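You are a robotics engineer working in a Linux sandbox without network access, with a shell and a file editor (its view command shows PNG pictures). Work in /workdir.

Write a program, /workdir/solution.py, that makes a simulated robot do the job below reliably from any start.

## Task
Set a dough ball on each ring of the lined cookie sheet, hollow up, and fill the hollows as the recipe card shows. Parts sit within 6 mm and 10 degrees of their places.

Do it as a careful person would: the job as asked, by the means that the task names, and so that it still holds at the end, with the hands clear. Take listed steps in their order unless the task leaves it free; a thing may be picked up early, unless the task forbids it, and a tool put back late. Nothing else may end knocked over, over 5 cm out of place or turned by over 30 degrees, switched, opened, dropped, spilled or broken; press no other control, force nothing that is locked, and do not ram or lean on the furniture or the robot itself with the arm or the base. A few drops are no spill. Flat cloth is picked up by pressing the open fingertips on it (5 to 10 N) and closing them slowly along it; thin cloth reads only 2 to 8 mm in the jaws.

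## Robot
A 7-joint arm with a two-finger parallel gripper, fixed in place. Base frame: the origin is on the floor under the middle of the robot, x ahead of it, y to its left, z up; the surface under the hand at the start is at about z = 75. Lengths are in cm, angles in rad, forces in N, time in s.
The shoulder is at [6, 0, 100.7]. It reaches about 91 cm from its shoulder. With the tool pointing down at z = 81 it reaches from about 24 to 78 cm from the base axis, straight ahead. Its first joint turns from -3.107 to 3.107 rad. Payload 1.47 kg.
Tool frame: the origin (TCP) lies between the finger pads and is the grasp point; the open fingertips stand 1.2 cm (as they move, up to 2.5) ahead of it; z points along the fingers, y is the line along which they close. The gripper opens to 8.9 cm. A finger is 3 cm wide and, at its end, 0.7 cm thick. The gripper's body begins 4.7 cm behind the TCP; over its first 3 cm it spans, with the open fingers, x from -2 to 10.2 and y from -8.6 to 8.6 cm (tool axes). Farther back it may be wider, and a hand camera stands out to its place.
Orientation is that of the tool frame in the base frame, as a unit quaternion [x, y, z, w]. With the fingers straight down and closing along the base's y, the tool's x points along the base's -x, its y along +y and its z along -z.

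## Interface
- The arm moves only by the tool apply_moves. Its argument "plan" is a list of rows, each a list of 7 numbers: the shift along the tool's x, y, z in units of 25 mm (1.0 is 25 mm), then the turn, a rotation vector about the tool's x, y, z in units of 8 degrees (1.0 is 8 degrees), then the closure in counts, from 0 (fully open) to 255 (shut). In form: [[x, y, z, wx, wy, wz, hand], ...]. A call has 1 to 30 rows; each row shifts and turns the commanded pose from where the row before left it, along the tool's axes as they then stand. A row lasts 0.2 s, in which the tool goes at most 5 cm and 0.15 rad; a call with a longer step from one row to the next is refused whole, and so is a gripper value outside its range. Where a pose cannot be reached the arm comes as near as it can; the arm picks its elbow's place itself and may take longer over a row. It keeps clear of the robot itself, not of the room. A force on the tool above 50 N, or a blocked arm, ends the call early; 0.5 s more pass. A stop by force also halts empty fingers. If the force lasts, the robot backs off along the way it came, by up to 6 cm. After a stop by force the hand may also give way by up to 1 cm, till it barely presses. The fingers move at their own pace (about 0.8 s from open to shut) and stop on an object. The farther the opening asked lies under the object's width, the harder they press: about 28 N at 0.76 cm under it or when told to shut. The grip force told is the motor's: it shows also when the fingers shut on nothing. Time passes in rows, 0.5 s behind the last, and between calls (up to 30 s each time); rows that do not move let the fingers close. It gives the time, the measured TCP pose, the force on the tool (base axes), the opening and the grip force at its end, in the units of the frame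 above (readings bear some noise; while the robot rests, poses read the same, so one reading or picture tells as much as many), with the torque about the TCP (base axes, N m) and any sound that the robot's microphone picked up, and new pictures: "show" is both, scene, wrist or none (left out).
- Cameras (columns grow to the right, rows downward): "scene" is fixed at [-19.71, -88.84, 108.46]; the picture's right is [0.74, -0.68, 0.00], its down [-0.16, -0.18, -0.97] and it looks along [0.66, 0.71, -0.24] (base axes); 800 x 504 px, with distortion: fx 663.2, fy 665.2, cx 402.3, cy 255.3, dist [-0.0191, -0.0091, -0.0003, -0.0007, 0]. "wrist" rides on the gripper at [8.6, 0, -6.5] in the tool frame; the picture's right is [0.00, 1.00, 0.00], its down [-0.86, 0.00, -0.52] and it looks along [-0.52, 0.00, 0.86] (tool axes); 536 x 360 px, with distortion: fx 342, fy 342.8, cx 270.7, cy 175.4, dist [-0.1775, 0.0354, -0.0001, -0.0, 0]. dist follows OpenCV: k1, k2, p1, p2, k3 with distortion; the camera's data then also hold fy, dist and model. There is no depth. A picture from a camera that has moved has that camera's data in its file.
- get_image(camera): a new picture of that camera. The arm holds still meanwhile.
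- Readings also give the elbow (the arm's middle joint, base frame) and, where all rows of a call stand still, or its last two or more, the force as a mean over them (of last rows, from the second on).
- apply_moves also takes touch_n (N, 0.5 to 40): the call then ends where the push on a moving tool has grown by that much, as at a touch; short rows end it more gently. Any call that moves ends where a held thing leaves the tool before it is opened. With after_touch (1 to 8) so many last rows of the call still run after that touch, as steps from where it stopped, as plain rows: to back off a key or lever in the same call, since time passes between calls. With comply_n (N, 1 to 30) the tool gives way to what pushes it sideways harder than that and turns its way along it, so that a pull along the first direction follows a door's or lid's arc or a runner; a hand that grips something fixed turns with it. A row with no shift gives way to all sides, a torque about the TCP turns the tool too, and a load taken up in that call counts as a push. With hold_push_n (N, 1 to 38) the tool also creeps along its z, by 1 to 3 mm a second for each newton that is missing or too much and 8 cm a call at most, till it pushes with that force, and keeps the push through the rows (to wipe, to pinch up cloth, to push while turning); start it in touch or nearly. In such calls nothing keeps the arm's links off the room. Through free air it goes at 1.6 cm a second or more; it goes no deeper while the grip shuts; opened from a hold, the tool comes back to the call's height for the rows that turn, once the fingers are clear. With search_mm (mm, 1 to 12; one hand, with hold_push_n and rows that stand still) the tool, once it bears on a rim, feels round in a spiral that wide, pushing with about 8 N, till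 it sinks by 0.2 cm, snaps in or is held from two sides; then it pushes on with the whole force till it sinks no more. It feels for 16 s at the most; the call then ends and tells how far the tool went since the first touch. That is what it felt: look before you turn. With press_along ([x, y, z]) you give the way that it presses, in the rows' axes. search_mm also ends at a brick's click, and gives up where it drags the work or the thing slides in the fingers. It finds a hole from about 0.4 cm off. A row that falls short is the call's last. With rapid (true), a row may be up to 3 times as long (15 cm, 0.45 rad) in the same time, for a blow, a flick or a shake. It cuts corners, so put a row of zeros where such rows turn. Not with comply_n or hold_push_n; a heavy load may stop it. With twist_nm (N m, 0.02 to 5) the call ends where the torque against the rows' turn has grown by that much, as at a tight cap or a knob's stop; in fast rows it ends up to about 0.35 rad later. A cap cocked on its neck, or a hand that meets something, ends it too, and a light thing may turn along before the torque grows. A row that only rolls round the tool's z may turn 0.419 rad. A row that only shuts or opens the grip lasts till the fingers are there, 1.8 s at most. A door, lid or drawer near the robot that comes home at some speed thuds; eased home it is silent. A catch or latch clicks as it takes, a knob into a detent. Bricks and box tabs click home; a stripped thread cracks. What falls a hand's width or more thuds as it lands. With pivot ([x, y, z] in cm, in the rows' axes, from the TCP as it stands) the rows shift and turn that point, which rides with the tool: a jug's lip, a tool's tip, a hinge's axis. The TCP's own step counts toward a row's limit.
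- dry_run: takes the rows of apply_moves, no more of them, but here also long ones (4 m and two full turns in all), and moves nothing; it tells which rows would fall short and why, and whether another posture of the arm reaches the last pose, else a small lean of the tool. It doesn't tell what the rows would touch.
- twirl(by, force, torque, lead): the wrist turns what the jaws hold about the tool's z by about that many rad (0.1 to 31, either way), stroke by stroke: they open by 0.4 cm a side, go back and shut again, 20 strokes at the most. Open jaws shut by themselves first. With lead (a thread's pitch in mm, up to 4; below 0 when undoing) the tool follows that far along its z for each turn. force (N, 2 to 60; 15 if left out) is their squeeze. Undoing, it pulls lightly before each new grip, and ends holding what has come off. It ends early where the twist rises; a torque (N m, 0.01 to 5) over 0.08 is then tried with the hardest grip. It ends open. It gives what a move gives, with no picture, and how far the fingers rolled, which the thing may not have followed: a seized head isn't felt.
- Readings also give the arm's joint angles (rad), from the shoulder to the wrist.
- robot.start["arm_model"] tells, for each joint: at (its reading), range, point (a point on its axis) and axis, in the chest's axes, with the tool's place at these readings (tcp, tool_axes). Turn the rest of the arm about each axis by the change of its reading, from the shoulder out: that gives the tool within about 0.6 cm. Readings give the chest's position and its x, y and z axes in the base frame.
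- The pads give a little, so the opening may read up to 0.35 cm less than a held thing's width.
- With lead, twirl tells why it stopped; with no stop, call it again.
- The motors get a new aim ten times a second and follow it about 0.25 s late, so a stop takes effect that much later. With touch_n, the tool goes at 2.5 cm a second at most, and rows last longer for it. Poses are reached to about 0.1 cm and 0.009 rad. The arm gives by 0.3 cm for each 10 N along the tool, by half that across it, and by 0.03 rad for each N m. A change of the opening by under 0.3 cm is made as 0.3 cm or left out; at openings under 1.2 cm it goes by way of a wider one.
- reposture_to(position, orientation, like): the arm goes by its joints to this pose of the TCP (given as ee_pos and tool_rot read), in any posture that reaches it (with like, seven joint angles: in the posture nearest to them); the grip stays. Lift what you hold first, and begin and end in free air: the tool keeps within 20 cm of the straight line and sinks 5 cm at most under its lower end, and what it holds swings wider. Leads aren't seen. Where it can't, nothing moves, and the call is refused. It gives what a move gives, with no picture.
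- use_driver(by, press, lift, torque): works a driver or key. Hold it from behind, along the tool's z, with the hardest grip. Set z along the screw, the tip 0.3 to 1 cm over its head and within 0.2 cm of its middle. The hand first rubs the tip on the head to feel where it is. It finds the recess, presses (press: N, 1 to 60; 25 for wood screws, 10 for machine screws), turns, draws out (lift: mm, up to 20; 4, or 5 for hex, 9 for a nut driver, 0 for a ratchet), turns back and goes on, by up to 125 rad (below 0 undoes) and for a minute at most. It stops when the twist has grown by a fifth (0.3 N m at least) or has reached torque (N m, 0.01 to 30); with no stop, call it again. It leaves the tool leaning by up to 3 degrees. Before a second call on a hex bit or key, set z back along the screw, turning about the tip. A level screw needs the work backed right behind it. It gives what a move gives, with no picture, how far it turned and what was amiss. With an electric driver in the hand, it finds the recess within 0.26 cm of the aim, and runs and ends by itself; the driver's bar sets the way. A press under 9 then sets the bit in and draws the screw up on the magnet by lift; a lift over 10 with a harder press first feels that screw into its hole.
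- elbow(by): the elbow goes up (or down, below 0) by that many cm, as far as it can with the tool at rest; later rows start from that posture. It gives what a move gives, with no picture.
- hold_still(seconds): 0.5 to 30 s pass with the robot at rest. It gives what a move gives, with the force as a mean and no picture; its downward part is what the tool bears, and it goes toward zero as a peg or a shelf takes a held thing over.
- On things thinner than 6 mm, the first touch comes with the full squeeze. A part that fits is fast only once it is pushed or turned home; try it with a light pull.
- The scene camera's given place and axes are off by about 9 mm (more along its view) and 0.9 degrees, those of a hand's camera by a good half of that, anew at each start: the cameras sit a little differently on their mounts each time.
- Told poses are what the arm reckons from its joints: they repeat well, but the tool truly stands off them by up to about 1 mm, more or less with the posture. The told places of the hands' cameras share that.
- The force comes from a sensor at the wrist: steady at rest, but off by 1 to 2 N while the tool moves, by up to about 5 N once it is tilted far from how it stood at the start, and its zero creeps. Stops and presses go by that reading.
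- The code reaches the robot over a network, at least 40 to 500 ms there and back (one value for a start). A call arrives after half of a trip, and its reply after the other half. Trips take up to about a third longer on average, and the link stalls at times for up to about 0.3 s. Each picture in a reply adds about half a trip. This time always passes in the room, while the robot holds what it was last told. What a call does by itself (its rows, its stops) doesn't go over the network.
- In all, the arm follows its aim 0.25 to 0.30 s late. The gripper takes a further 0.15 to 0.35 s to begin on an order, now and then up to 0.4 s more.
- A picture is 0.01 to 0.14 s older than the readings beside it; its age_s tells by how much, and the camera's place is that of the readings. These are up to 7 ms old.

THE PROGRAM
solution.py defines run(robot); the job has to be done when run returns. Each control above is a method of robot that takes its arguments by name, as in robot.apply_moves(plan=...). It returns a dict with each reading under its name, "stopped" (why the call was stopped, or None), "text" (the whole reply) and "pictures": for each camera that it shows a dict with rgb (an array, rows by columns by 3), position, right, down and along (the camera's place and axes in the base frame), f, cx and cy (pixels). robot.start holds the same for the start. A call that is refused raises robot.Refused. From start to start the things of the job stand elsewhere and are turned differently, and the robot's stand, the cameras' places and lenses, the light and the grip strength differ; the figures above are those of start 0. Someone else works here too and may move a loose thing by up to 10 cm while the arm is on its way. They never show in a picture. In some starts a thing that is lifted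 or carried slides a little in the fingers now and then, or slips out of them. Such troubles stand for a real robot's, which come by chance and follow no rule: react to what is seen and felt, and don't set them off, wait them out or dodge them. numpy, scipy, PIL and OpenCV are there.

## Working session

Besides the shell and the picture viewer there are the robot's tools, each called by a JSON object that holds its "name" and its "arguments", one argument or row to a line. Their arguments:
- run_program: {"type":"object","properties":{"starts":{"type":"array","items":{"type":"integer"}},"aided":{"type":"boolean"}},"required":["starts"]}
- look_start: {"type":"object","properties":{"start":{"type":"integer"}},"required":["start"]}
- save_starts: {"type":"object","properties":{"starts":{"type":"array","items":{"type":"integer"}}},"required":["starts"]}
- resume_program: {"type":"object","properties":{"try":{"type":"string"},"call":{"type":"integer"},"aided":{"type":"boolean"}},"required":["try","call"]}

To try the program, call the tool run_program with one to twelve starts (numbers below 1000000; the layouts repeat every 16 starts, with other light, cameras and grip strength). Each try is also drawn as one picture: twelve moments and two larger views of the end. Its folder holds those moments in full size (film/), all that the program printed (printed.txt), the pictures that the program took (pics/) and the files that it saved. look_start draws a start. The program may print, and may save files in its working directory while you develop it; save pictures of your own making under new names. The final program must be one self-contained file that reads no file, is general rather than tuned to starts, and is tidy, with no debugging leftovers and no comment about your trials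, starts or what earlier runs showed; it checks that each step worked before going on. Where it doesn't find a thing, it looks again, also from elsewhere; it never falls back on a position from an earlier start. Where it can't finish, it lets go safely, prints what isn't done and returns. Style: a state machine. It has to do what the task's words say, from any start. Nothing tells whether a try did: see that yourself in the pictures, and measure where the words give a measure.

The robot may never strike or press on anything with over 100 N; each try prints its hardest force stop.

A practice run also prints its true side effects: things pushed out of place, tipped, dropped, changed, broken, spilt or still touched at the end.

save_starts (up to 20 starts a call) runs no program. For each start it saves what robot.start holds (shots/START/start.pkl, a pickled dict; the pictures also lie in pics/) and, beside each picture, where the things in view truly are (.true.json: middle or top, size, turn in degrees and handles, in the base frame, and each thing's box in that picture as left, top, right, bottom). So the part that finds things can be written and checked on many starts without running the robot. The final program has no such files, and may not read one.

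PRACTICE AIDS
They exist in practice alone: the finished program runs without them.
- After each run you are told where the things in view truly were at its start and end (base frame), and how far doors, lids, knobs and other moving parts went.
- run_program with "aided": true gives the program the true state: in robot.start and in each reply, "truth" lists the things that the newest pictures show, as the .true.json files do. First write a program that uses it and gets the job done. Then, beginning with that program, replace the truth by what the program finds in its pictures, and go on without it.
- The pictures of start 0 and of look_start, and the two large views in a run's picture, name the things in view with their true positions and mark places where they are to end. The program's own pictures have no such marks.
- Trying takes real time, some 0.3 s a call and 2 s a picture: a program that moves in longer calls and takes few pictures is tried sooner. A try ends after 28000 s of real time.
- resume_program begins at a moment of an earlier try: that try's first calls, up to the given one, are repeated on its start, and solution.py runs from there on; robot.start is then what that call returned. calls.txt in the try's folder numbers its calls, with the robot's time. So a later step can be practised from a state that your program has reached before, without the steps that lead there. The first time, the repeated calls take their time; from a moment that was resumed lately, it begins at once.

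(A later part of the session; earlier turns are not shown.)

```bash
cd /workdir && for s in 8 6 13 4 33 15; do echo == $s; cat runs/028_start$s/printed.txt | tail -5; grep -E "EXAMINE ->|TILT|SEARCH|SURVEY|RECOVER|INSPECT" runs/028_start$s/dbg.txt | cut -c1-170; done
```

```text
== 8
#20 t=32 READ_CARD -> SURVEY (0.0s) hcwwhhwwch
#52 t=103 SURVEY -> CHOOSE (8.4s) d(-21.7,-9.5,77.20) d(-23.2,-2.9,77.20) d(-37.0,-9.8,77.20) d(-22.2,8.3,76.74) d(-43.9,-2.9,77.20) d(-48.5,5.9,76.88) d(-30.1,4.0,77.20)
#392 t=762 EXAMINE -> APPROACH (0.8s) ring 0 hazelnut tilt 96 az -153 err [ 0.14 -0.03  0.1 ] tilt 97 q fit 0.96 best 0.755 t96 up 0.241 alt 0.146
#419 t=820 EXAMINE -> GRASP (0.8s) ring 0 hazelnut tilt 102 az -175 err [ 0.22 -0.05  0.1 ] tilt 97 q fit 0.88 best 0.713 t102 up 0.157 alt 0.105
#424 t=839 GRASP -> TILT (0.0s) 
#432 t=860 TILT -> CHECK (0.0s) 
#444 t=884 EXAMINE -> CHOOSE (0.9s) ring 0 hazelnut tilt 0 az 0 err [-0.02 -0.06  0.  ] tilt 0 q fit 0.96 best 0.737 t6 up 0.003 alt 0.094
#472 t=944 EXAMINE -> CHOOSE (0.9s) ring 0 hazelnut tilt 0 az 0 err [-0.01 -0.08  0.  ] tilt 0 q fit 0.91 best 0.767 t0 up 0.000 alt 0.118
#484 t=975 EXAMINE -> APPROACH (0.8s) ring 1 cherry tilt 180 az 0 err [ 0.11  0.09 -0.  ] tilt 180 q fit 0.69 best 0.745 t180 up 0.059 alt 0.050
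#511 t=1032 EXAMINE -> GRASP (0.8s) ring 1 cherry tilt 180 az 0 err [ 0.03 -0.05 -0.  ] tilt 180 q fit 0.89 best 0.757 t180 up 0.070 alt 0.046
#515 t=1046 GRASP -> TILT (0.0s) 
#522 t=1062 TILT -> CHECK (0.0s) 
#535 t=1089 EXAMINE -> GRASP (0.8s) ring 1 cherry tilt 90 az 62 err [-0.03 -0.11 -0.  ] tilt 99 q fit 0.88 best 0.736 t90 up 0.109 alt 0.046
#539 t=1097 GRASP -> TILT (0.0s) 
#546 t=1111 TILT -> CHECK (0.0s) 
#558 t=1136 EXAMINE -> CHOOSE (0.8s) ring 1 cherry tilt 0 az 0 err [ 0.02 -0.08 -0.  ] tilt 0 q fit 0.93 best 0.818 t0 up 0.000 alt 0.049
#586 t=1198 EXAMINE -> CHOOSE (0.8s) ring 1 cherry tilt 0 az 0 err [ 0.01 -0.02 -0.  ] tilt 0 q fit 0.70 best 0.675 t0 up 0.000 alt 0.016
#598 t=1229 EXAMINE -> CHOOSE (0.8s) ring 2 white drop tilt 0 az 0  q fit 0.88 best 0.716 t0 up 0.000 alt 0.076
#609 t=1256 EXAMINE -> CHOOSE (0.8s) ring 3 white drop tilt 0 az 0  q fit 0.90 best 0.699 t0 up 0.000 alt 0.101
#621 t=1284 EXAMINE -> APPROACH (0.8s) ring 4 hazelnut tilt 102 az -73 err [-0.04  0.08  0.1 ] tilt 97 q fit 0.92 best 0.708 t102 up 0.154 alt 0.109
#651 t=1342 EXAMINE -> GRASP (0.8s) ring 4 hazelnut tilt 96 az -71 err [-0.02  0.08  0.1 ] tilt 97 q fit 0.93 best 0.754 t96 up 0.197 alt 0.118
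#655 t=1355 GRASP -> TILT (0.0s) 
#662 t=1372 TILT -> CHECK (0.0s) 
#675 t=1400 EXAMINE -> CHOOSE (0.8s) ring 4 hazelnut tilt 0 az 0 err [ 0.04 -0.07 -0.  ] tilt 0 q fit 0.99 best 0.735 t0 up 0.000 alt 0.092
#702 t=1453 EXAMINE -> CHOOSE (0.8s) ring 4 hazelnut tilt 0 az 0 err [ 0.03 -0.08  0.  ] tilt 0 q fit 0.91 best 0.750 t0 up 0.000 alt 0.115
#713 t=1480 EXAMINE -> CHOOSE (0.8s) ring 5 hazelnut tilt 0 az 0  q fit 0.93 best 0.758 t0 up 0.000 alt 0.132
#724 t=1508 EXAMINE -> APPROACH (0.9s) ring 6 white drop tilt 90 az 119 err [ 0.07 -0.09  0.  ] tilt 92 q fit 0.78 best 0.691 t90 up 0.221 alt 0.119
#751 t=1564 EXAMINE -> GRASP (0.8s) ring 6 white drop tilt 90 az 119 err [ 0.04 -0.14  0.  ] tilt 92 q fit 0.83 best 0.583 t90 up 0.136 alt 0.107
#755 t=1576 GRASP -> TILT (0.0s) 
#762 t=1592 TILT -> CHECK (0.0s) 
#774 t=1617 EXAMINE -> CHOOSE (0.8s) ring 6 white drop tilt 0 az 0 err [ 0.   -0.04  0.  ] tilt 0 q fit 0.85 best 0.646 t0 up 0.000 alt 0.146
#802 t=1672 EXAMINE -> CHOOSE (0.9s) ring 6 white drop tilt 0 az 0 err [ 0.08 -0.08 -0.  ] tilt 0 q fit 0.84 best 0.726 t0 up 0.000 alt 0.119
#813 t=1697 EXAMINE -> CHOOSE (0.9s) ring 7 white drop tilt 0 az 0 err [ 0.06 -0.04 -0.  ] tilt 0 q fit 0.83 best 0.698 t0 up 0.000 alt 0.089
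#824 t=1724 EXAMINE -> CHOOSE (0.9s) ring 8 cherry tilt 0 az 0 err [-0.04 -0.06 -0.  ] tilt 0 q fit 0.76 best 0.733 t0 up 0.000 alt 0.058
#835 t=1752 EXAMINE -> CHOOSE (0.9s) ring 9 hazelnut tilt 0 az 0  q fit 0.89 best 0.778 t0 up 0.000 alt 0.162
#835 t=1752 CHOOSE -> INSPECT (0.0s) 
#845 t=1772 INSPECT -> CHOOSE (6.1s) d(-7.3,6.4,76.60) d(0.0,-6.5,76.60) d(0.1,6.5,76.60) d(-3.7,-0.0,76.60) d(-7.4,-6.2,76.60) d(7.4,-6.6,76.60) d(3.7,-0.0,76.60) d(7.5,
visits {'FIND_SHEET': 1, 'CALIBRATE': 1, 'READ_CARD': 1, 'SURVEY': 1, 'CHOOSE': 40, 'APPROACH': 28, 'GRASP': 33, 'CARRY': 28, 'SET_DOWN': 28, 'CHECK': 33, 'EXAMINE': 23, 
== 6
#20 t=38 READ_CARD -> SURVEY (0.0s) hcwwhhwwch
#52 t=120 SURVEY -> CHOOSE (8.4s) d(-29.9,-10.5,77.20) d(-30.2,-3.6,77.20) d(-36.8,-10.8,77.20) d(-28.1,3.7,77.20) d(-20.7,-10.9,77.20) d(-20.9,3.0,77.20) d(-44.0,2.7,77.
#113 t=248 APPROACH -> SEARCH (0.0s) dough ball [40.65  5.37 77.2 ] uv [-30.23  -3.58] tilt 0 goal [ 3.7 -0. ] off 34.12  | swing -5.90 lean 0.00 gap 5.7 offs [0.   0.   
#124 t=278 SEARCH -> CHOOSE (2.7s) d(7.3,-6.4,76.60) d(7.3,6.4,76.60) d(11.1,-0.1,76.60) d(-46.8,-15.2,76.85) h(26.6,-10.5,76.60) h(33.1,-11.6,76.60) h(20.0,-4.5,76.60) c
#439 t=954 EXAMINE -> APPROACH (0.8s) ring 0 hazelnut tilt 96 az 6 err [-0.24  0.13  0.1 ] tilt 97 q fit 0.80 best 0.679 t96 up 0.168 alt 0.071
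#458 t=988 CARRY -> SEARCH (0.0s)  | swing -0.38 lean 0.00 gap 3.0 offs [0.   0.   2.59] cost 0.02
#468 t=1009 SEARCH -> CHOOSE (4.7s) d(11.1,-0.1,76.60) w(11.1,-0.0,78.00) d(7.4,-6.5,76.60) d(-11.1,-0.1,76.60) d(0.1,-6.5,76.60) d(-7.4,6.4,76.60) d(3.6,-0.0,76.60) d(-3
#479 t=1042 EXAMINE -> APPROACH (0.9s) ring 0 hazelnut tilt 120 az -7 err [-0.27  0.13  0.1 ] tilt 125 q fit 0.90 best 0.763 t120 up 0.258 alt 0.106
#491 t=1070 GRASP -> SEARCH (0.0s) 
#501 t=1090 SEARCH -> CHOOSE (4.5s) d(11.1,-0.1,76.60) w(11.1,-0.0,78.00) d(7.4,-6.4,76.60) d(-3.7,-0.0,76.60) d(0.1,6.3,76.60) d(-11.1,-0.1,76.60) d(0.1,-6.5,76.60) d(3.
#512 t=1123 EXAMINE -> APPROACH (0.9s) ring 0 hazelnut tilt 90 az 12 err [-0.23  0.15  0.1 ] tilt 97 q fit 0.80 best 0.683 t90 up 0.183 alt 0.093
#524 t=1154 GRASP -> SEARCH (0.0s) 
#535 t=1182 SEARCH -> CHOOSE (4.5s) d(11.1,-0.1,76.60) w(11.1,-0.0,78.00) d(7.4,-6.4,76.60) d(-11.1,-0.1,76.60) d(0.1,-6.5,76.60) d(-7.4,6.5,76.60) d(3.6,-0.0,76.60) d(-3
#546 t=1216 EXAMINE -> APPROACH (0.8s) ring 0 hazelnut tilt 96 az 19 err [-0.27  0.15  0.1 ] tilt 97 q fit 0.82 best 0.677 t96 up 0.173 alt 0.080
#557 t=1240 GRASP -> SEARCH (0.0s) 
#567 t=1261 SEARCH -> CHOOSE (4.7s) d(11.1,-0.1,76.60) w(11.1,-0.0,78.00) d(7.4,-6.4,76.60) d(-11.2,-0.1,76.60) d(0.1,-6.5,76.60) d(-7.4,6.4,76.60) d(0.0,6.3,76.60) d(3.6
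#578 t=1294 EXAMINE -> APPROACH (0.8s) ring 0 hazelnut tilt 90 az 6 err [-0.2   0.15  0.1 ] tilt 97 q fit 0.80 best 0.679 t90 up 0.141 alt 0.081
#609 t=1367 EXAMINE -> GRASP (0.9s) ring 0 hazelnut tilt 102 az 6 err [-0.14  0.2   0.1 ] tilt 97 q fit 0.72 best 0.716 t102 up 0.155 alt 0.106
#613 t=1377 GRASP -> TILT (0.0s) 
#620 t=1392 TILT -> CHECK (0.0s) 
#633 t=1424 EXAMINE -> CHOOSE (0.8s) ring 0 hazelnut tilt 0 az 0 err [ 0.04  0.19 -0.  ] tilt 0 q fit 0.68 best 0.715 t0 up 0.000 alt 0.113
#663 t=1496 EXAMINE -> CHOOSE (0.8s) ring 0 hazelnut tilt 0 az 0 err [-0.07  0.24  0.  ] tilt 0 q fit 0.85 best 0.767 t0 up 0.000 alt 0.154
#675 t=1530 EXAMINE -> CHOOSE (0.9s) ring 1 cherry tilt 0 az 0 err [-0.06  0.19  0.  ] tilt 0 q fit 0.63 best 0.661 t0 up 0.000 alt 0.020
#688 t=1566 EXAMINE -> CHOOSE (0.9s) ring 2 white drop tilt 0 az 0  q fit 0.89 best 0.685 t0 up 0.000 alt 0.076
#699 t=1597 EXAMINE -> CHOOSE (1.0s) ring 3 white drop tilt 0 az 0  q fit 0.88 best 0.714 t0 up 0.000 alt 0.092
#710 t=1628 EXAMINE -> CHOOSE (1.0s) ring 4 hazelnut tilt 0 az 0  q fit 0.85 best 0.721 t0 up 0.000 alt 0.114
#721 t=1658 EXAMINE -> CHOOSE (0.9s) ring 5 hazelnut tilt 0 az 0  q fit 0.78 best 0.732 t0 up 0.000 alt 0.128
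#732 t=1688 EXAMINE -> CHOOSE (0.9s) ring 6 white drop tilt 0 az 0 err [-0.05  0.2   0.  ] tilt 0 q fit 0.72 best 0.670 t6 up 0.010 alt 0.080
#743 t=1719 EXAMINE -> CHOOSE (0.9s) ring 7 white drop tilt 0 az 0 err [-0.06  0.19 -0.  ] tilt 0 q fit 0.88 best 0.696 t0 up 0.000 alt 0.097
#754 t=1749 EXAMINE -> CHOOSE (0.9s) ring 8 cherry tilt 0 az 0  q fit 0.72 best 0.659 t6 up 0.003 alt 0.008
#765 t=1780 EXAMINE -> CHOOSE (0.9s) ring 9 hazelnut tilt 0 az 0 err [ 0.    0.25 -0.  ] tilt 0 q fit 0.74 best 0.737 t0 up 0.000 alt 0.123
#765 t=1780 CHOOSE -> INSPECT (0.0s) 
#775 t=1803 INSPECT -> CHOOSE (6.3s) d(7.4,-6.5,76.60) d(-0.0,6.3,76.60) d(0.0,-6.5,76.60) d(-7.5,6.5,76.60) d(-3.8,-0.0,76.60) d(3.5,-0.0,76.60) d(-7.5,-6.4,76.60) d(11.
visits {'FIND_SHEET': 1, 'CALIBRATE': 1, 'READ_CARD': 1, 'SURVEY': 1, 'CHOOSE': 40, 'APPROACH': 28, 'GRASP': 28, 'CARRY': 24, 'SET_DOWN': 23, 'CHECK': 24, 'EXAMINE': 17, 
== 13
#20 t=39 READ_CARD -> SURVEY (0.0s) hcwwhhwwch
#52 t=115 SURVEY -> CHOOSE (8.7s) d(-21.9,-3.0,77.20) d(-22.0,-9.9,77.20) d(-22.2,3.6,77.20) d(-32.0,-2.5,77.20) d(-45.0,4.6,77.20) d(-44.0,-3.6,77.20) d(-28.7,4.0,77.20)
#89 t=184 GRASP -> SEARCH (0.1s) 
#100 t=211 SEARCH -> CHOOSE (3.1s) d(11.0,-0.0,76.60) d(-45.0,4.6,77.20) d(-44.0,-3.6,77.20) d(-38.6,-13.7,76.93) d(-31.4,-14.6,76.72) h(27.6,-8.8,76.60) h(22.4,0.6,76.60
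#453 t=921 EXAMINE -> APPROACH (0.8s) ring 0 hazelnut tilt 102 az 108  q fit 0.95 best 0.774 t102 up 0.226 alt 0.119
#480 t=986 EXAMINE -> GRASP (0.8s) ring 0 hazelnut tilt 96 az 88  q fit 0.97 best 0.759 t96 up 0.196 alt 0.133
#484 t=996 GRASP -> TILT (0.0s) 
#491 t=1012 TILT -> CHECK (0.0s) 
#504 t=1042 EXAMINE -> CHOOSE (0.8s) ring 0 hazelnut tilt 0 az 0  q fit 0.97 best 0.759 t0 up 0.000 alt 0.104
#532 t=1105 EXAMINE -> CHOOSE (0.8s) ring 0 hazelnut tilt 0 az 0  q fit 0.91 best 0.775 t0 up 0.000 alt 0.124
#544 t=1137 EXAMINE -> CHOOSE (0.8s) ring 1 cherry tilt 0 az 0 err [ 0.01 -0.05 -0.  ] tilt 0 q fit 0.72 best 0.713 t0 up 0.000 alt 0.055
#556 t=1169 EXAMINE -> CHOOSE (0.8s) ring 2 white drop tilt 0 az 0 err [-0.06 -0.07 -0.  ] tilt 0 q fit 0.96 best 0.732 t0 up 0.000 alt 0.101
#567 t=1198 EXAMINE -> APPROACH (0.8s) ring 3 white drop tilt 96 az -122  q fit 0.88 best 0.613 t96 up 0.068 alt 0.058
#594 t=1260 EXAMINE -> GRASP (0.8s) ring 3 white drop tilt 90 az -123  q fit 0.78 best 0.628 t90 up 0.200 alt 0.147
#599 t=1275 GRASP -> TILT (0.0s) 
#607 t=1295 TILT -> CHECK (0.0s) 
#620 t=1324 EXAMINE -> CHOOSE (0.8s) ring 3 white drop tilt 0 az 0  q fit 0.81 best 0.693 t0 up 0.000 alt 0.192
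#648 t=1383 EXAMINE -> CHOOSE (0.8s) ring 3 white drop tilt 0 az 0  q fit 0.92 best 0.723 t0 up 0.000 alt 0.099
#659 t=1411 EXAMINE -> CHOOSE (0.8s) ring 4 hazelnut tilt 0 az 0 err [-0.09 -0.04  0.  ] tilt 0 q fit 0.93 best 0.748 t0 up 0.000 alt 0.109
#671 t=1441 EXAMINE -> CHOOSE (0.8s) ring 5 hazelnut tilt 0 az 0 err [-0.07 -0.03  0.  ] tilt 0 q fit 0.88 best 0.808 t0 up 0.000 alt 0.162
#682 t=1470 EXAMINE -> CHOOSE (0.8s) ring 6 white drop tilt 0 az 0  q fit 0.91 best 0.707 t0 up 0.000 alt 0.089
#693 t=1498 EXAMINE -> CHOOSE (0.8s) ring 7 white drop tilt 0 az 0 err [-0.04 -0.09 -0.  ] tilt 0 q fit 0.92 best 0.731 t0 up 0.000 alt 0.101
#704 t=1527 EXAMINE -> CHOOSE (0.8s) ring 8 cherry tilt 0 az 0  q fit 0.73 best 0.697 t0 up 0.000 alt 0.013
#715 t=1555 EXAMINE -> CHOOSE (0.8s) ring 9 hazelnut tilt 0 az 0  q fit 0.88 best 0.817 t0 up 0.000 alt 0.174
#715 t=1555 CHOOSE -> INSPECT (0.0s) 
#725 t=1577 INSPECT -> CHOOSE (5.9s) d(-7.4,6.4,76.60) d(7.4,-6.5,76.60) d(-7.4,-6.3,76.60) d(-0.0,-6.4,76.60) d(-3.8,-0.1,76.60) d(-0.0,6.3,76.60) d(11.0,-0.0,76.60) d(3
visits {'FIND_SHEET': 1, 'CALIBRATE': 1, 'READ_CARD': 1, 'SURVEY': 1, 'CHOOSE': 39, 'APPROACH': 27, 'GRASP': 29, 'CARRY': 26, 'SET_DOWN': 26, 'CHECK': 28, 'EXAMINE': 16, 
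== 4
#20 t=32 READ_CARD -> SURVEY (0.0s) hcwwhhwwch
#52 t=102 SURVEY -> CHOOSE (8.6s) d(-21.4,5.1,77.20) d(-30.9,-3.3,77.20) d(-31.3,-10.2,77.20) d(-30.6,3.6,77.20) d(-21.8,-1.7,77.20) d(-49.4,5.0,76.73) d(-22.7,-14.4,76.9
#420 t=793 EXAMINE -> CHOOSE (0.8s) ring 0 hazelnut tilt 0 az 0  q fit 0.85 best 0.736 t0 up 0.000 alt 0.102
#432 t=823 EXAMINE -> APPROACH (0.8s) ring 1 cherry tilt 180 az 0 err [-0.01  0.07 -0.  ] tilt 180 q fit 0.78 best 0.714 t180 up 0.052 alt 0.050
#459 t=882 EXAMINE -> GRASP (0.9s) ring 1 cherry tilt 174 az -85 err [-0.03 -0.04 -0.  ] tilt 180 q fit 0.89 best 0.756 t174 up 0.073 alt 0.064
#463 t=896 GRASP -> TILT (0.0s) 
#470 t=913 TILT -> CHECK (0.0s) 
#483 t=940 EXAMINE -> GRASP (0.8s) ring 1 cherry tilt 84 az 63 err [ 0.01 -0.04 -0.  ] tilt 79 q fit 0.96 best 0.741 t84 up 0.146 alt 0.019
#487 t=949 GRASP -> TILT (0.0s) 
#494 t=963 TILT -> CHECK (0.0s) 
#507 t=990 EXAMINE -> CHOOSE (0.8s) ring 1 cherry tilt 0 az 0 err [-0.07 -0.03 -0.  ] tilt 0 q fit 0.89 best 0.785 t0 up 0.000 alt 0.041
#536 t=1050 EXAMINE -> CHOOSE (0.8s) ring 1 cherry tilt 0 az 0 err [ 0.01 -0.03 -0.  ] tilt 0 q fit 0.66 best 0.684 t0 up 0.000 alt 0.021
#548 t=1081 EXAMINE -> CHOOSE (0.9s) ring 2 white drop tilt 0 az 0  q fit 0.93 best 0.779 t0 up 0.000 alt 0.165
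#559 t=1108 EXAMINE -> CHOOSE (0.8s) ring 3 white drop tilt 0 az 0 err [-0.03 -0.01 -0.  ] tilt 0 q fit 0.86 best 0.744 t0 up 0.000 alt 0.127
#571 t=1135 EXAMINE -> CHOOSE (0.8s) ring 4 hazelnut tilt 0 az 0 err [ 0.06 -0.05  0.  ] tilt 0 q fit 0.88 best 0.741 t0 up 0.000 alt 0.129
#582 t=1162 EXAMINE -> CHOOSE (0.8s) ring 5 hazelnut tilt 0 az 0  q fit 0.88 best 0.759 t0 up 0.000 alt 0.137
#594 t=1190 EXAMINE -> CHOOSE (0.8s) ring 6 white drop tilt 0 az 0  q fit 0.95 best 0.762 t0 up 0.000 alt 0.135
#605 t=1216 EXAMINE -> APPROACH (0.8s) ring 7 white drop tilt 90 az 62 err [-0.07 -0.11 -0.  ] tilt 92 q fit 0.77 best 0.676 t90 up 0.225 alt 0.151
#632 t=1272 EXAMINE -> GRASP (0.8s) ring 7 white drop tilt 90 az 62 err [-0.05 -0.1   0.  ] tilt 92 q fit 0.78 best 0.637 t90 up 0.149 alt 0.123
#636 t=1281 GRASP -> TILT (0.0s) 
#643 t=1296 TILT -> CHECK (0.0s) 
#656 t=1323 EXAMINE -> CHOOSE (0.8s) ring 7 white drop tilt 0 az 0 err [-0.02 -0.02  0.  ] tilt 0 q fit 0.80 best 0.687 t0 up 0.000 alt 0.200
#683 t=1375 EXAMINE -> CHOOSE (0.8s) ring 7 white drop tilt 0 az 0 err [ 0.05  0.02 -0.  ] tilt 0 q fit 0.92 best 0.752 t0 up 0.000 alt 0.147
#694 t=1402 EXAMINE -> APPROACH (0.8s) ring 8 cherry tilt 180 az 0  q fit 0.82 best 0.734 t180 up 0.081 alt 0.071
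#721 t=1457 EXAMINE -> GRASP (0.8s) ring 8 cherry tilt 174 az 0  q fit 0.90 best 0.744 t174 up 0.093 alt 0.056
#725 t=1468 GRASP -> TILT (0.0s) 
#732 t=1486 TILT -> CHECK (0.0s) 
#745 t=1513 EXAMINE -> GRASP (0.8s) ring 8 cherry tilt 78 az 64  q fit 0.94 best 0.731 t78 up 0.131 alt 0.023
#749 t=1523 GRASP -> TILT (0.0s) 
#756 t=1537 TILT -> CHECK (0.0s) 
#769 t=1564 EXAMINE -> CHOOSE (0.8s) ring 8 cherry tilt 0 az 0  q fit 0.89 best 0.791 t0 up 0.000 alt 0.050
#798 t=1617 EXAMINE -> CHOOSE (0.9s) ring 8 cherry tilt 0 az 0  q fit 0.80 best 0.712 t0 up 0.000 alt 0.041
#810 t=1645 EXAMINE -> CHOOSE (0.8s) ring 9 hazelnut tilt 0 az 0 err [-0.05 -0.02  0.  ] tilt 0 q fit 0.89 best 0.714 t0 up 0.000 alt 0.119
#810 t=1645 CHOOSE -> INSPECT (0.0s) 
#820 t=1665 INSPECT -> CHOOSE (6.6s) d(-7.5,6.5,76.60) d(3.7,-0.2,76.60) d(11.1,-0.1,76.60) d(-7.4,-6.5,76.60) d(7.4,6.3,76.60) d(0.0,6.2,76.60) d(-3.8,-0.1,76.60) d(7.4,
visits {'FIND_SHEET': 1, 'CALIBRATE': 1, 'READ_CARD': 1, 'SURVEY': 1, 'CHOOSE': 40, 'APPROACH': 28, 'GRASP': 33, 'CARRY': 28, 'SET_DOWN': 28, 'CHECK': 33, 'EXAMINE': 21, 
== 33
Not done: ring 1 lacks its hazelnut.
#20 t=35 READ_CARD -> SURVEY (0.0s) hcwwhhwwch
#52 t=109 SURVEY -> CHOOSE (8.5s) d(-22.0,3.4,77.20) d(-30.0,-3.6,77.20) d(-37.0,-10.3,77.20) d(-44.0,-10.2,77.20) d(-29.3,-13.1,77.20) d(-20.4,-7.6,77.20) d(-47.2,-1.7,7
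#439 t=841 CHOOSE -> SURVEY (0.0s) 
#471 t=917 SURVEY -> CHOOSE (8.1s) d(11.4,-0.1,76.60) d(-3.6,-0.0,76.60) d(-7.3,6.1,76.60) d(7.5,-6.6,76.60) d(0.1,6.1,76.60) d(7.5,6.2,76.60) d(-10.9,-0.1,76.60) d(0.1,-
#487 t=949 CHOOSE -> SURVEY (0.0s) 
#542 t=1086 SURVEY -> CHOOSE (12.7s) d(-7.3,6.1,76.60) d(7.5,-6.6,76.60) d(7.5,6.2,76.60) d(-3.6,-0.0,76.60) d(3.9,-0.2,76.60) d(0.2,6.2,76.60) d(-10.9,-0.1,76.60) d(0.1,
#542 t=1086 CHOOSE -> SURVEY (0.0s) 
#597 t=1226 SURVEY -> CHOOSE (12.7s) d(-7.3,6.1,76.60) d(-10.9,-0.1,76.60) d(7.5,-6.6,76.60) d(-3.6,-0.0,76.60) d(7.5,6.2,76.60) d(0.2,6.2,76.60) d(0.1,-6.6,76.60) d(3.9,
#597 t=1226 CHOOSE -> SURVEY (0.0s) 
visits {'FIND_SHEET': 1, 'CALIBRATE': 1, 'READ_CARD': 1, 'SURVEY': 5, 'CHOOSE': 29, 'APPROACH': 25, 'GRASP': 25, 'CARRY': 25, 'SET_DOWN': 25, 'CHECK': 25, 'EXAMINE': 0, '
== 15
#20 t=33 READ_CARD -> SURVEY (0.0s) hcwwhhwwch
#52 t=106 SURVEY -> CHOOSE (8.5s) d(-23.0,-10.8,77.20) d(-23.3,-1.3,77.20) d(-36.9,-8.6,77.20) d(-46.1,-10.5,77.20) d(-39.3,1.8,77.20) d(-46.0,-2.5,77.20) d(-46.6,5.9,77.
#255 t=499 GRASP -> SEARCH (0.0s) 
#266 t=524 SEARCH -> CHOOSE (1.7s) d(7.5,-6.4,76.60) d(7.4,6.5,76.60) d(-0.0,-6.3,76.60) d(-11.1,0.1,76.60) d(-3.7,-0.0,76.60) d(-7.4,6.5,76.60) d(-7.3,-6.6,76.60) d(-0.0
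#405 t=782 EXAMINE -> CHOOSE (0.8s) ring 0 hazelnut tilt 0 az 0  q fit 0.97 best 0.828 t0 up 0.000 alt 0.173
#417 t=814 EXAMINE -> CHOOSE (0.8s) ring 1 cherry tilt 0 az 0  q fit 0.68 best 0.691 t0 up 0.000 alt 0.011
#429 t=846 EXAMINE -> APPROACH (0.8s) ring 2 white drop tilt 90 az -60 err [-0.06  0.11  0.  ] tilt 92 q fit 0.86 best 0.694 t90 up 0.188 alt 0.112
#456 t=908 EXAMINE -> GRASP (0.9s) ring 2 white drop tilt 90 az -85 err [0.   0.11 0.  ] tilt 92 q fit 0.89 best 0.594 t90 up 0.145 alt 0.072
#461 t=923 GRASP -> TILT (0.0s) 
#468 t=940 TILT -> CHECK (0.0s) 
#481 t=968 EXAMINE -> CHOOSE (0.8s) ring 2 white drop tilt 0 az 0 err [0.03 0.   0.  ] tilt 0 q fit 0.78 best 0.690 t0 up 0.000 alt 0.184
#509 t=1029 EXAMINE -> CHOOSE (0.8s) ring 2 white drop tilt 0 az 0 err [-0.05  0.03 -0.  ] tilt 0 q fit 0.93 best 0.741 t0 up 0.000 alt 0.093
#520 t=1057 EXAMINE -> CHOOSE (0.8s) ring 3 white drop tilt 0 az 0  q fit 0.93 best 0.720 t0 up 0.000 alt 0.093
#531 t=1084 EXAMINE -> CHOOSE (0.8s) ring 4 hazelnut tilt 0 az 0  q fit 0.93 best 0.839 t0 up 0.000 alt 0.176
#542 t=1112 EXAMINE -> CHOOSE (0.8s) ring 5 hazelnut tilt 0 az 0 err [-0.01 -0.02  0.  ] tilt 0 q fit 0.89 best 0.806 t0 up 0.000 alt 0.148
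#553 t=1141 EXAMINE -> APPROACH (0.8s) ring 6 white drop tilt 180 az 0 err [-0.    0.01  0.  ] tilt 180 q fit 0.63 best 0.737 t180 up 0.292 alt 0.203
#580 t=1196 EXAMINE -> GRASP (0.8s) ring 6 white drop tilt 180 az 0 err [ 0.01 -0.04  0.  ] tilt 180 q fit 0.69 best 0.686 t180 up 0.231 alt 0.200
#584 t=1208 GRASP -> TILT (0.0s) 
#591 t=1223 TILT -> CHECK (0.0s) 
#604 t=1251 EXAMINE -> GRASP (0.8s) ring 6 white drop tilt 96 az 63 err [-0.04 -0.09  0.  ] tilt 92 q fit 0.81 best 0.685 t96 up 0.192 alt 0.144
#608 t=1261 GRASP -> TILT (0.0s) 
#615 t=1275 TILT -> CHECK (0.0s) 
#628 t=1303 EXAMINE -> CHOOSE (0.8s) ring 6 white drop tilt 0 az 0 err [0.02 0.   0.01] tilt 0 q fit 0.80 best 0.698 t0 up 0.000 alt 0.209
#657 t=1358 EXAMINE -> CHOOSE (0.8s) ring 6 white drop tilt 0 az 0 err [ 0.03 -0.03  0.  ] tilt 0 q fit 0.95 best 0.733 t0 up 0.000 alt 0.120
#668 t=1385 EXAMINE -> CHOOSE (0.9s) ring 7 white drop tilt 0 az 0  q fit 0.90 best 0.745 t0 up 0.000 alt 0.133
#679 t=1412 EXAMINE -> CHOOSE (0.8s) ring 8 cherry tilt 0 az 0 err [-0.01 -0.03 -0.  ] tilt 0 q fit 0.74 best 0.705 t0 up 0.000 alt 0.018
#690 t=1439 EXAMINE -> CHOOSE (0.8s) ring 9 hazelnut tilt 0 az 0 err [ 0.06 -0.03  0.  ] tilt 0 q fit 0.90 best 0.810 t0 up 0.000 alt 0.152
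#690 t=1439 CHOOSE -> INSPECT (0.0s) 
#700 t=1461 INSPECT -> CHOOSE (5.4s) d(0.0,6.5,76.60) d(3.7,0.1,76.60) d(-7.3,-6.6,76.60) d(-7.4,6.6,76.60) d(7.5,-6.4,76.60) d(0.0,-6.3,76.60) d(7.5,6.5,76.60) d(-3.9,-0
visits {'FIND_SHEET': 1, 'CALIBRATE': 1, 'READ_CARD': 1, 'SURVEY': 1, 'CHOOSE': 37, 'APPROACH': 25, 'GRASP': 28, 'CARRY': 24, 'SET_DOWN': 24, 'CHECK': 27, 'EXAMINE': 17, 
```

```bash
cd /workdir && cat hooks.py; cat ends.py; cat summ.py; cat evalt.py; python ends.py 028
```

```text
# ======== development hooks ========
import pickle as _pk, time as _tm, traceback as _tb
_run = run
def run(robot):
    np.set_printoptions(suppress=True, precision=2, linewidth=200)
    f = open('dbg.txt', 'w', buffering=1)
    def log(*a): f.write(' '.join(str(x) for x in a) + '\n')
    LOG = []; EL = []; SQ = {}; TR = {}; cur = {'state': ''}
    def note_truth(rep):
        TR['last'] = rep.get('truth') or []
    class Proxy:
        Refused = robot.Refused; start = robot.start; n = 0
        def __getattr__(self, name):
            fn = getattr(robot, name)
            def call(**k):
                rep = fn(**k); Proxy.n += 1
                if rep.get('elbow'): EL.append((round(rep['elbow'][2], 1), Proxy.n, rep.get('joint angles')))
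                if name != 'get_image' and job.thing: SQ[job.thing.kind.name] = max(SQ.get(job.thing.kind.name, 0), rep['finger_force'])
                if name == 'get_image':
                    note_truth(rep); p = dict(rep['pictures'][k['camera']])
                    LOG.append(dict(tag=cur['state'], pic=p, gap=job.arm.gap, truth=rep.get('truth'), n=Proxy.n, info=info(), mount=job.arm.mount, liner=job.arm.liner))
                elif cur['state'] in ('grasp', 'carry', 'set_down', 'tilt') or rep['stopped']:
                    log('     #%d' % Proxy.n, name[:5], len(k.get('plan', [])), 'ee', np.array(rep['ee_pos']), 'F', rep['contact_force'], 'gap', rep['finger_gap'], 'sq', rep['finger_force'], rep['joint angles'] if cur['state'] == 'tilt' else '', (rep['stopped'] or '')[:70], rep.get('sound') or '')
                return rep
            return call
    job = Job(Proxy())
    def info():
        t = job.thing
        return dict(ring=job.ring, visit=job.visits[State.EXAMINE], sheet=job.table and (job.table.sheet.centre.copy(), job.table.sheet.facing), goal=job.goal, thing=t and (t.kind.name, t.centre.copy(), t.axis.copy()),
                    grip=job.grip and (job.grip.offset, job.grip.pose.axes, job.grip.pose.point), things=[(t.kind.name, t.centre.copy()) for t in (job.table.things if job.table else [])])
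    def nearest(t):
        c = [x for x in TR.get('last', []) if t.kind.name.split()[0] in x['name']]
        if not c: return ''
        x = min(c, key=lambda x: np.linalg.norm(t.centre - x['centre']))
        return 'err %s tilt %s' % (t.centre - x['centre'], x['tilt']) if np.linalg.norm(t.centre - x['centre']) < 3 else ''
    def wrap(name):
        fn = getattr(job, name)
        def go():
            cur['state'] = name; t0 = _tm.process_time(); nxt = fn(); t = job.thing; extra = ''
            if name in ('approach', 'check') and t: extra = '%s %s uv %s tilt %.0f goal %s off %.2f %s' % (t.kind.name, t.centre, job.table.sheet.local(t.centre), np.degrees(t.tilt), job.table.sheet.local(job.goal).round(1), apart(t.centre, job.goal), nearest(t))
            if name in ('approach', 'carry') and job.grip: g = job.grip if name == 'approach' else job.place; extra += ' | swing %.2f lean %.2f gap %.1f offs %s cost %.2f' % (g.pose.swing, np.linalg.norm(g.pose.lean), g.gap, g.offset, g.cost)
            if name in ('survey', 'search', 'inspect'): extra = ' '.join('%s(%.1f,%.1f,%.2f)' % (t.kind.name[0], *job.table.sheet.local(t.centre), t.centre[2]) for t in job.table.things) + ' N=%d' % len(job.table.things)
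            if name == 'examine': extra = 'ring %s %s tilt %.0f az %.0f %s q %s' % (job.ring, t.kind.name, np.degrees(np.arccos(t.axis[2])), np.degrees(np.arctan2(t.axis[1], t.axis[0])), nearest(t), cur.get('sc'))
            if name == 'calibrate': extra = '%s %s' % (job.table.sheet, job.arm.mount.round(4).tolist())
            if name == 'read_card': extra = job.table.recipe and ''.join(k.name[0] for k in job.table.recipe)
            if name != 'choose' or nxt is not State.APPROACH: log('#%d t=%.0f' % (Proxy.n, job.arm.reading['clock']), name.upper(), '->', nxt and nxt.name, '(%.1fs)' % (_tm.process_time() - t0), extra)
            return nxt
        setattr(job, name, go)
    def fa(views, thing):
        sc = np.mean([axis_scores(view, thing) for view in views], 0); i = sc.argmax()
        cur['sc'] = 'fit %.2f best %.3f t%.0f up %.3f alt %.3f' % (thing.fit, sc[i], np.degrees(np.arccos(AXES[i, 2])), sc[i] - sc[0], sc[i] - sc[AXES @ AXES[i] < .8].max())
        return _fa(views, thing)
    _fa = filling_axis; globals()['filling_axis'] = fa
    for s in State: wrap(s.name.lower())
    try: job.run()
    except Exception:
        log(_tb.format_exc()); raise
    finally:
        log('elbow', min(EL), 'squeeze', SQ)
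        log('visits', {k.name: v for k, v in job.visits.items()})
        _pk.dump(dict(log=LOG), open('log.pkl', 'wb'))
import sys
exec(open('dev.py').read())
ims=[]
for r in runs('runs/%s_*'%sys.argv[1]):
    L=logviews(r); ins=[d for d in L if d['tag']=='inspect'][-5:]
    if not ins: continue
    S=Sheet(*L[-1]['info']['sheet']); v=ins[0]['v']
    u,n=np.meshgrid(np.arange(-15,15,.1),np.arange(10,-10,-.1)); P=S.point(np.stack([u,n],-1)); P[...,2]=78
    im=np.ascontiguousarray(sample(bgr(v),v.project(P))); cv2.putText(im,r[5:],(2,12),0,.4,(0,255,255),1); ims.append(im)
while len(ims)%4: ims.append(ims[0]*0)
cv2.imwrite('v.png',np.vstack([np.hstack(ims[i:i+4]) for i in range(0,len(ims),4)]))
import sys,glob,re
for r in sorted(glob.glob('runs/%s_*'%sys.argv[1])):
    L=open(r+'/dbg.txt').read().splitlines()
    print('==',r,L[-2],' '.join(re.findall(r'(?:SURVEY|GRASP|SEARCH|INSPECT|RECOVER).: \d+',L[-1])).replace("': ",':'))
    for i,l in enumerate(L):
        odd=('left the tool' in l and 'apply 1 ' not in l) or re.search(r'-> (SEARCH|RECOVER|FIND_SHEET)|APPROACH -> (APPROACH|CHOOSE)|CARRY -> CARRY|CHOOSE -> SURVEY|Error|GRASP -> CHOOSE',l)
        m=re.search(r'CHECK.*off (\S+)',l)
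        if odd or (m and float(m.group(1))>.3): print('  ',l.strip()[:int(sys.argv[2]) if len(sys.argv)>2 else 170])
        if re.search(r' (SURVEY|SEARCH|INSPECT) ->',l):
            ks=re.findall(r'([dhcw])\(',l); 
            c=[ks.count(k) for k in 'dhcw']
            if c!=[10,4,2,4]: print('  ',l[:32],'counts',c)
import sys
exec(open('dev.py').read())
for r in runs('runs/%s_*'%sys.argv[1]):
    L=load(r)['log']; T={}
    ins=[d for d in L if d['tag']=='inspect'][-5:]
    tr=[t for d in ins for t in (d['truth'] or [])]
    sh=[t for t in tr if 'sheet' in t['name']]
    if not sh: print(r,'no truth'); continue
    sh=sh[0]; f=L[-1]['info']['sheet'][1]
    f0=np.radians(sh['turn']+90) if 'turn' in sh else f
    f0=f+wrapped(2*(f0-f))/2
    S=Sheet(at_height(sh['centre'],LINER_Z),f0); out=[];pat=''
    for ring in S.rings:
        b=min((t for t in tr if 'dough' in t['name']),key=lambda t:apart(t['centre'],ring))
        x=min((t for t in tr if t['name'].split()[0] in('hazelnut','candied','white')),key=lambda t:apart(t['centre'],ring))
        out.append((apart(b['centre'],ring),b['tilt'],apart(x['centre'],ring),apart(x['centre'],b['centre']))); pat+=x['name'][0] if out[-1][2]<1 else '?'
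    print(r,pat,'max ball off,tilt,fill off,fill-ball',np.max(out,0).round(2),'turn err',round(np.degrees(f0-f),1))
```

```bash
cd /workdir && grep -vE "^     #" runs/028_start33/dbg.txt | cut -c1-520 | sed -n '1,8p;85,150p' | grep -vE "SET_DOWN ->|GRASP -> CARRY"
```

```text
#6 t=10 FIND_SHEET -> CALIBRATE (0.2s) 
#18 t=31 CALIBRATE -> READ_CARD (0.6s) Sheet(centre=array([44.52, 24.07, 75.4 ]), facing=np.float64(0.7867363660569261)) [0.7459, 0.8602, 1.2922, -0.0021, -0.0035, -0.0084]
#20 t=35 READ_CARD -> SURVEY (0.0s) hcwwhhwwch
#52 t=109 SURVEY -> CHOOSE (8.5s) d(-22.0,3.4,77.20) d(-30.0,-3.6,77.20) d(-37.0,-10.3,77.20) d(-44.0,-10.2,77.20) d(-29.3,-13.1,77.20) d(-20.4,-7.6,77.20) d(-47.2,-1.7,77.20) d(-29.8,3.3,77.20) d(-39.1,4.6,77.20) d(-46.3,6.3,77.20) h(21.4,-6.0,76.60) c(31.1,-10.5,76.60) w(25.6,-3.7,76.60) w(38.1,-2.7,76.60) w(25.5,6.7,75.80) w(41.0,-5.9,75.80) c(41.3,-12.4,75.80) h(31.2,4.9,75.80) h(21.9,4.8,75.80) N=19
#54 t=118 APPROACH -> GRASP (0.1s) dough ball [31.3  41.97 77.2 ] uv [-22.     3.33] tilt 0 goal [11.1 -0. ] off 33.27 err [-0.1   0.07  0.  ] tilt 0 | swing -5.74 lean 0.00 gap 5.7 offs [0.   0.   1.75] cost 0.00
#62 t=134 CARRY -> SET_DOWN (0.1s)  | swing -4.77 lean 0.00 gap 5.7 offs [0.   0.   1.75] cost 0.01
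#313 t=591 APPROACH -> GRASP (0.4s) hazelnut [55.47  4.7  76.59] uv [21.43 -5.98] tilt 0 goal [ 7.5 -6.5] off 13.95 err [ 0.07  0.   -0.01] tilt 0 | swing -4.46 lean 0.00 gap 3.0 offs [0.   0.   2.04] cost 0.00
#320 t=604 CARRY -> SET_DOWN (0.1s)  | swing -4.70 lean 0.00 gap 3.0 offs [0.   0.   2.04] cost 4.96
#327 t=614 CHECK -> CHOOSE (0.1s) hazelnut [45.18 14.06 78.  ] uv [ 7.53 -6.62] tilt 0 goal [ 7.5 -6.5] off 0.10 err [-0.02 -0.04  0.  ] tilt 0
#329 t=619 APPROACH -> GRASP (0.3s) white drop [69.62 -4.74 76.59] uv [38.11 -2.68] tilt 0 goal [7.5 6.3] off 31.92 err [ 0.02  0.06 -0.01] tilt 0 | swing -4.30 lean 0.00 gap 3.1 offs [0.   0.   2.04] cost 0.00
#336 t=635 CARRY -> SET_DOWN (0.1s)  | swing -5.18 lean 0.00 gap 3.1 offs [0.   0.   2.04] cost 4.92
#343 t=645 CHECK -> CHOOSE (0.1s) white drop [54.18 23.21 78.  ] uv [7.44 6.21] tilt 0 goal [7.5 6.3] off 0.06 err [-0.02  0.01 -0.  ] tilt 0
#345 t=650 APPROACH -> GRASP (0.9s) hazelnut [70.08  5.5  75.8 ] uv [31.21  4.9 ] tilt 0 goal [ 3.8 -0.1] off 27.86  | swing -5.59 lean 0.00 gap 3.0 offs [0.7  0.   2.04] cost 0.50
#352 t=665 CARRY -> SET_DOWN (0.1s)  | swing -5.91 lean 0.00 gap 3.0 offs [0.7  0.   2.04] cost 4.91
#359 t=676 CHECK -> CHOOSE (0.1s) hazelnut [47.14 21.38 78.  ] uv [ 3.75 -0.05] tilt 0 goal [ 3.8 -0.1] off 0.06 
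#361 t=680 APPROACH -> GRASP (0.3s) cherry [59.14 -5.32 76.59] uv [ 31.1  -10.49] tilt 0 goal [ 0.1 -6.6] off 31.27 err [ 0.04  0.08 -0.01] tilt 0 | swing -5.34 lean 0.00 gap 3.1 offs [0.   0.   2.05] cost 0.00
#368 t=695 CARRY -> SET_DOWN (0.1s)  | swing -5.90 lean 0.00 gap 3.1 offs [0.   0.   2.05] cost 4.89
#375 t=706 CHECK -> CHOOSE (0.1s) cherry [39.92 19.35 78.  ] uv [ 0.07 -6.59] tilt 0 goal [ 0.1 -6.6] off 0.04 err [ 0.02  0.05 -0.  ] tilt 0
#377 t=712 APPROACH -> GRASP (1.0s) cherry [ 65.01 -13.86  75.79] uv [ 41.29 -12.39] tilt 0 goal [0.1 6.2] off 45.23  | swing -3.89 lean 0.00 gap 3.1 offs [-0.7   0.    2.05] cost 0.74
#384 t=729 CARRY -> SET_DOWN (0.1s)  | swing -5.16 lean 0.00 gap 3.1 offs [-0.7   0.    2.05] cost 4.96
#391 t=739 CHECK -> CHOOSE (0.1s) cherry [48.98 28.17 78.  ] uv [0.26 6.05] tilt 0 goal [0.1 6.2] off 0.27 
#393 t=744 APPROACH -> GRASP (2.1s) hazelnut [63.41 12.   75.8 ] uv [21.89  4.79] tilt 0 goal [-3.6 -0. ] off 25.98 err [ 0.01  0.   -0.  ] tilt 0 | swing -5.67 lean 0.00 gap 3.0 offs [1.   0.   2.04] cost 0.90
#400 t=761 CARRY -> SET_DOWN (0.1s)  | swing -5.91 lean 0.00 gap 3.0 offs [1.   0.   2.04] cost 4.92
#407 t=770 CHECK -> CHOOSE (0.1s) hazelnut [41.94 26.59 78.  ] uv [-3.61 -0.04] tilt 0 goal [-3.6 -0. ] off 0.04 err [-0.06 -0.01  0.  ] tilt 0
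#409 t=775 APPROACH -> GRASP (0.3s) white drop [67.31 10.77 75.81] uv [25.52  6.67] tilt 0 goal [-7.3 -6.5] off 35.38  | swing -5.42 lean 0.00 gap 3.1 offs [0.   0.   2.04] cost 0.00
#416 t=791 CARRY -> SET_DOWN (0.1s)  | swing -5.90 lean 0.00 gap 3.1 offs [0.   0.   2.04] cost 4.90
#423 t=801 CHECK -> CHOOSE (0.1s) white drop [34.8  24.77 78.  ] uv [-7.38 -6.37] tilt 0 goal [-7.3 -6.5] off 0.15 
#425 t=807 APPROACH -> GRASP (0.9s) white drop [69.41 -9.1  75.79] uv [41.04 -5.91] tilt 0 goal [-10.9  -0.1] off 52.30 err [ 0.01  0.1  -0.01] tilt 0 | swing -0.61 lean 0.08 gap 2.7 offs [1.   0.   2.04] cost 2.29
#432 t=831 CARRY -> SET_DOWN (0.1s)  | swing -1.56 lean 0.00 gap 3.1 offs [1.   0.   2.04] cost 4.97
#439 t=841 CHECK -> CHOOSE (0.1s) white drop [36.61 31.79 78.  ] uv [-11.05  -0.12] tilt 0 goal [-10.9  -0.1] off 0.12 err [-0.09  0.09 -0.  ] tilt 0
#439 t=841 CHOOSE -> SURVEY (0.0s) 
#471 t=917 SURVEY -> CHOOSE (8.1s) d(11.4,-0.1,76.60) d(-3.6,-0.0,76.60) d(-7.3,6.1,76.60) d(7.5,-6.6,76.60) d(0.1,6.1,76.60) d(7.5,6.2,76.60) d(-10.9,-0.1,76.60) d(0.1,-6.7,76.60) d(3.9,-0.2,76.60) d(-7.2,-6.6,76.60) h(3.8,-0.0,78.00) h(7.5,-6.6,78.00) h(-3.6,0.0,78.00) w(11.2,-0.1,78.00) w(7.4,6.2,78.00) w(-11.0,-0.2,78.00) c(0.3,6.0,78.00) w(-7.3,-6.6,78.00) c(0.1,-6.7,78.00) N=19
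#473 t=926 APPROACH -> GRASP (3.0s) cherry [49.01 28.13 78.01] uv [0.31 6.04] tilt 0 goal [0.1 6.2] off 0.30  | swing -5.26 lean 0.00 gap 3.1 offs [0.   0.   2.35] cost 3.41
#480 t=939 CARRY -> SET_DOWN (0.1s)  | swing -5.26 lean 0.00 gap 3.1 offs [0.   0.   2.35] cost 2.55
#487 t=949 CHECK -> CHOOSE (0.1s) cherry [48.99 28.43 78.  ] uv [0.08 6.24] tilt 0 goal [0.1 6.2] off 0.01 
#487 t=949 CHOOSE -> SURVEY (0.0s) 
#542 t=1086 SURVEY -> CHOOSE (12.7s) d(-7.3,6.1,76.60) d(7.5,-6.6,76.60) d(7.5,6.2,76.60) d(-3.6,-0.0,76.60) d(3.9,-0.2,76.60) d(0.2,6.2,76.60) d(-10.9,-0.1,76.60) d(0.1,-6.7,76.60) d(-7.3,-6.6,76.60) h(3.8,-0.0,78.00) h(7.5,-6.6,78.00) h(-3.6,0.0,78.00) w(7.4,6.2,78.00) w(-11.0,-0.1,78.00) w(-7.4,-6.6,78.00) c(0.2,6.2,78.00) c(0.1,-6.7,78.00) d(11.3,-0.2,76.60) w(11.3,-0.1,78.00) N=19
#542 t=1086 CHOOSE -> SURVEY (0.0s) 
#597 t=1226 SURVEY -> CHOOSE (12.7s) d(-7.3,6.1,76.60) d(-10.9,-0.1,76.60) d(7.5,-6.6,76.60) d(-3.6,-0.0,76.60) d(7.5,6.2,76.60) d(0.2,6.2,76.60) d(0.1,-6.6,76.60) d(3.9,-0.2,76.60) d(-7.2,-6.6,76.60) h(3.8,0.0,78.00) h(7.5,-6.6,78.00) h(-3.6,0.0,78.00) w(-11.0,-0.1,78.00) w(-7.4,-6.6,78.00) w(7.4,6.2,78.00) c(0.2,6.2,78.00) c(0.1,-6.7,78.00) d(11.3,-0.2,76.60) w(11.3,-0.1,78.00) N=19
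#597 t=1226 CHOOSE -> SURVEY (0.0s) 
#598 t=1228 FINISH -> None (0.0s) 
elbow (114.4, 598, [0.175, 0.951, -0.696, 0.731, 0.312, 1.538, 1.384]) squeeze {'dough ball': 20.4, 'white drop': 8.6, 'hazelnut': 8.3, 'cherry': 6.2}
visits {'FIND_SHEET': 1, 'CALIBRATE': 1, 'READ_CARD': 1, 'SURVEY': 5, 'CHOOSE': 29, 'APPROACH': 25, 'GRASP': 25, 'CARRY': 25, 'SET_DOWN': 25, 'CHECK': 25, 'EXAMINE': 0, 'TILT': 0, 'SEARCH': 0, 'INSPECT': 0, 'RECOVER': 0, 'FINISH': 0}
```

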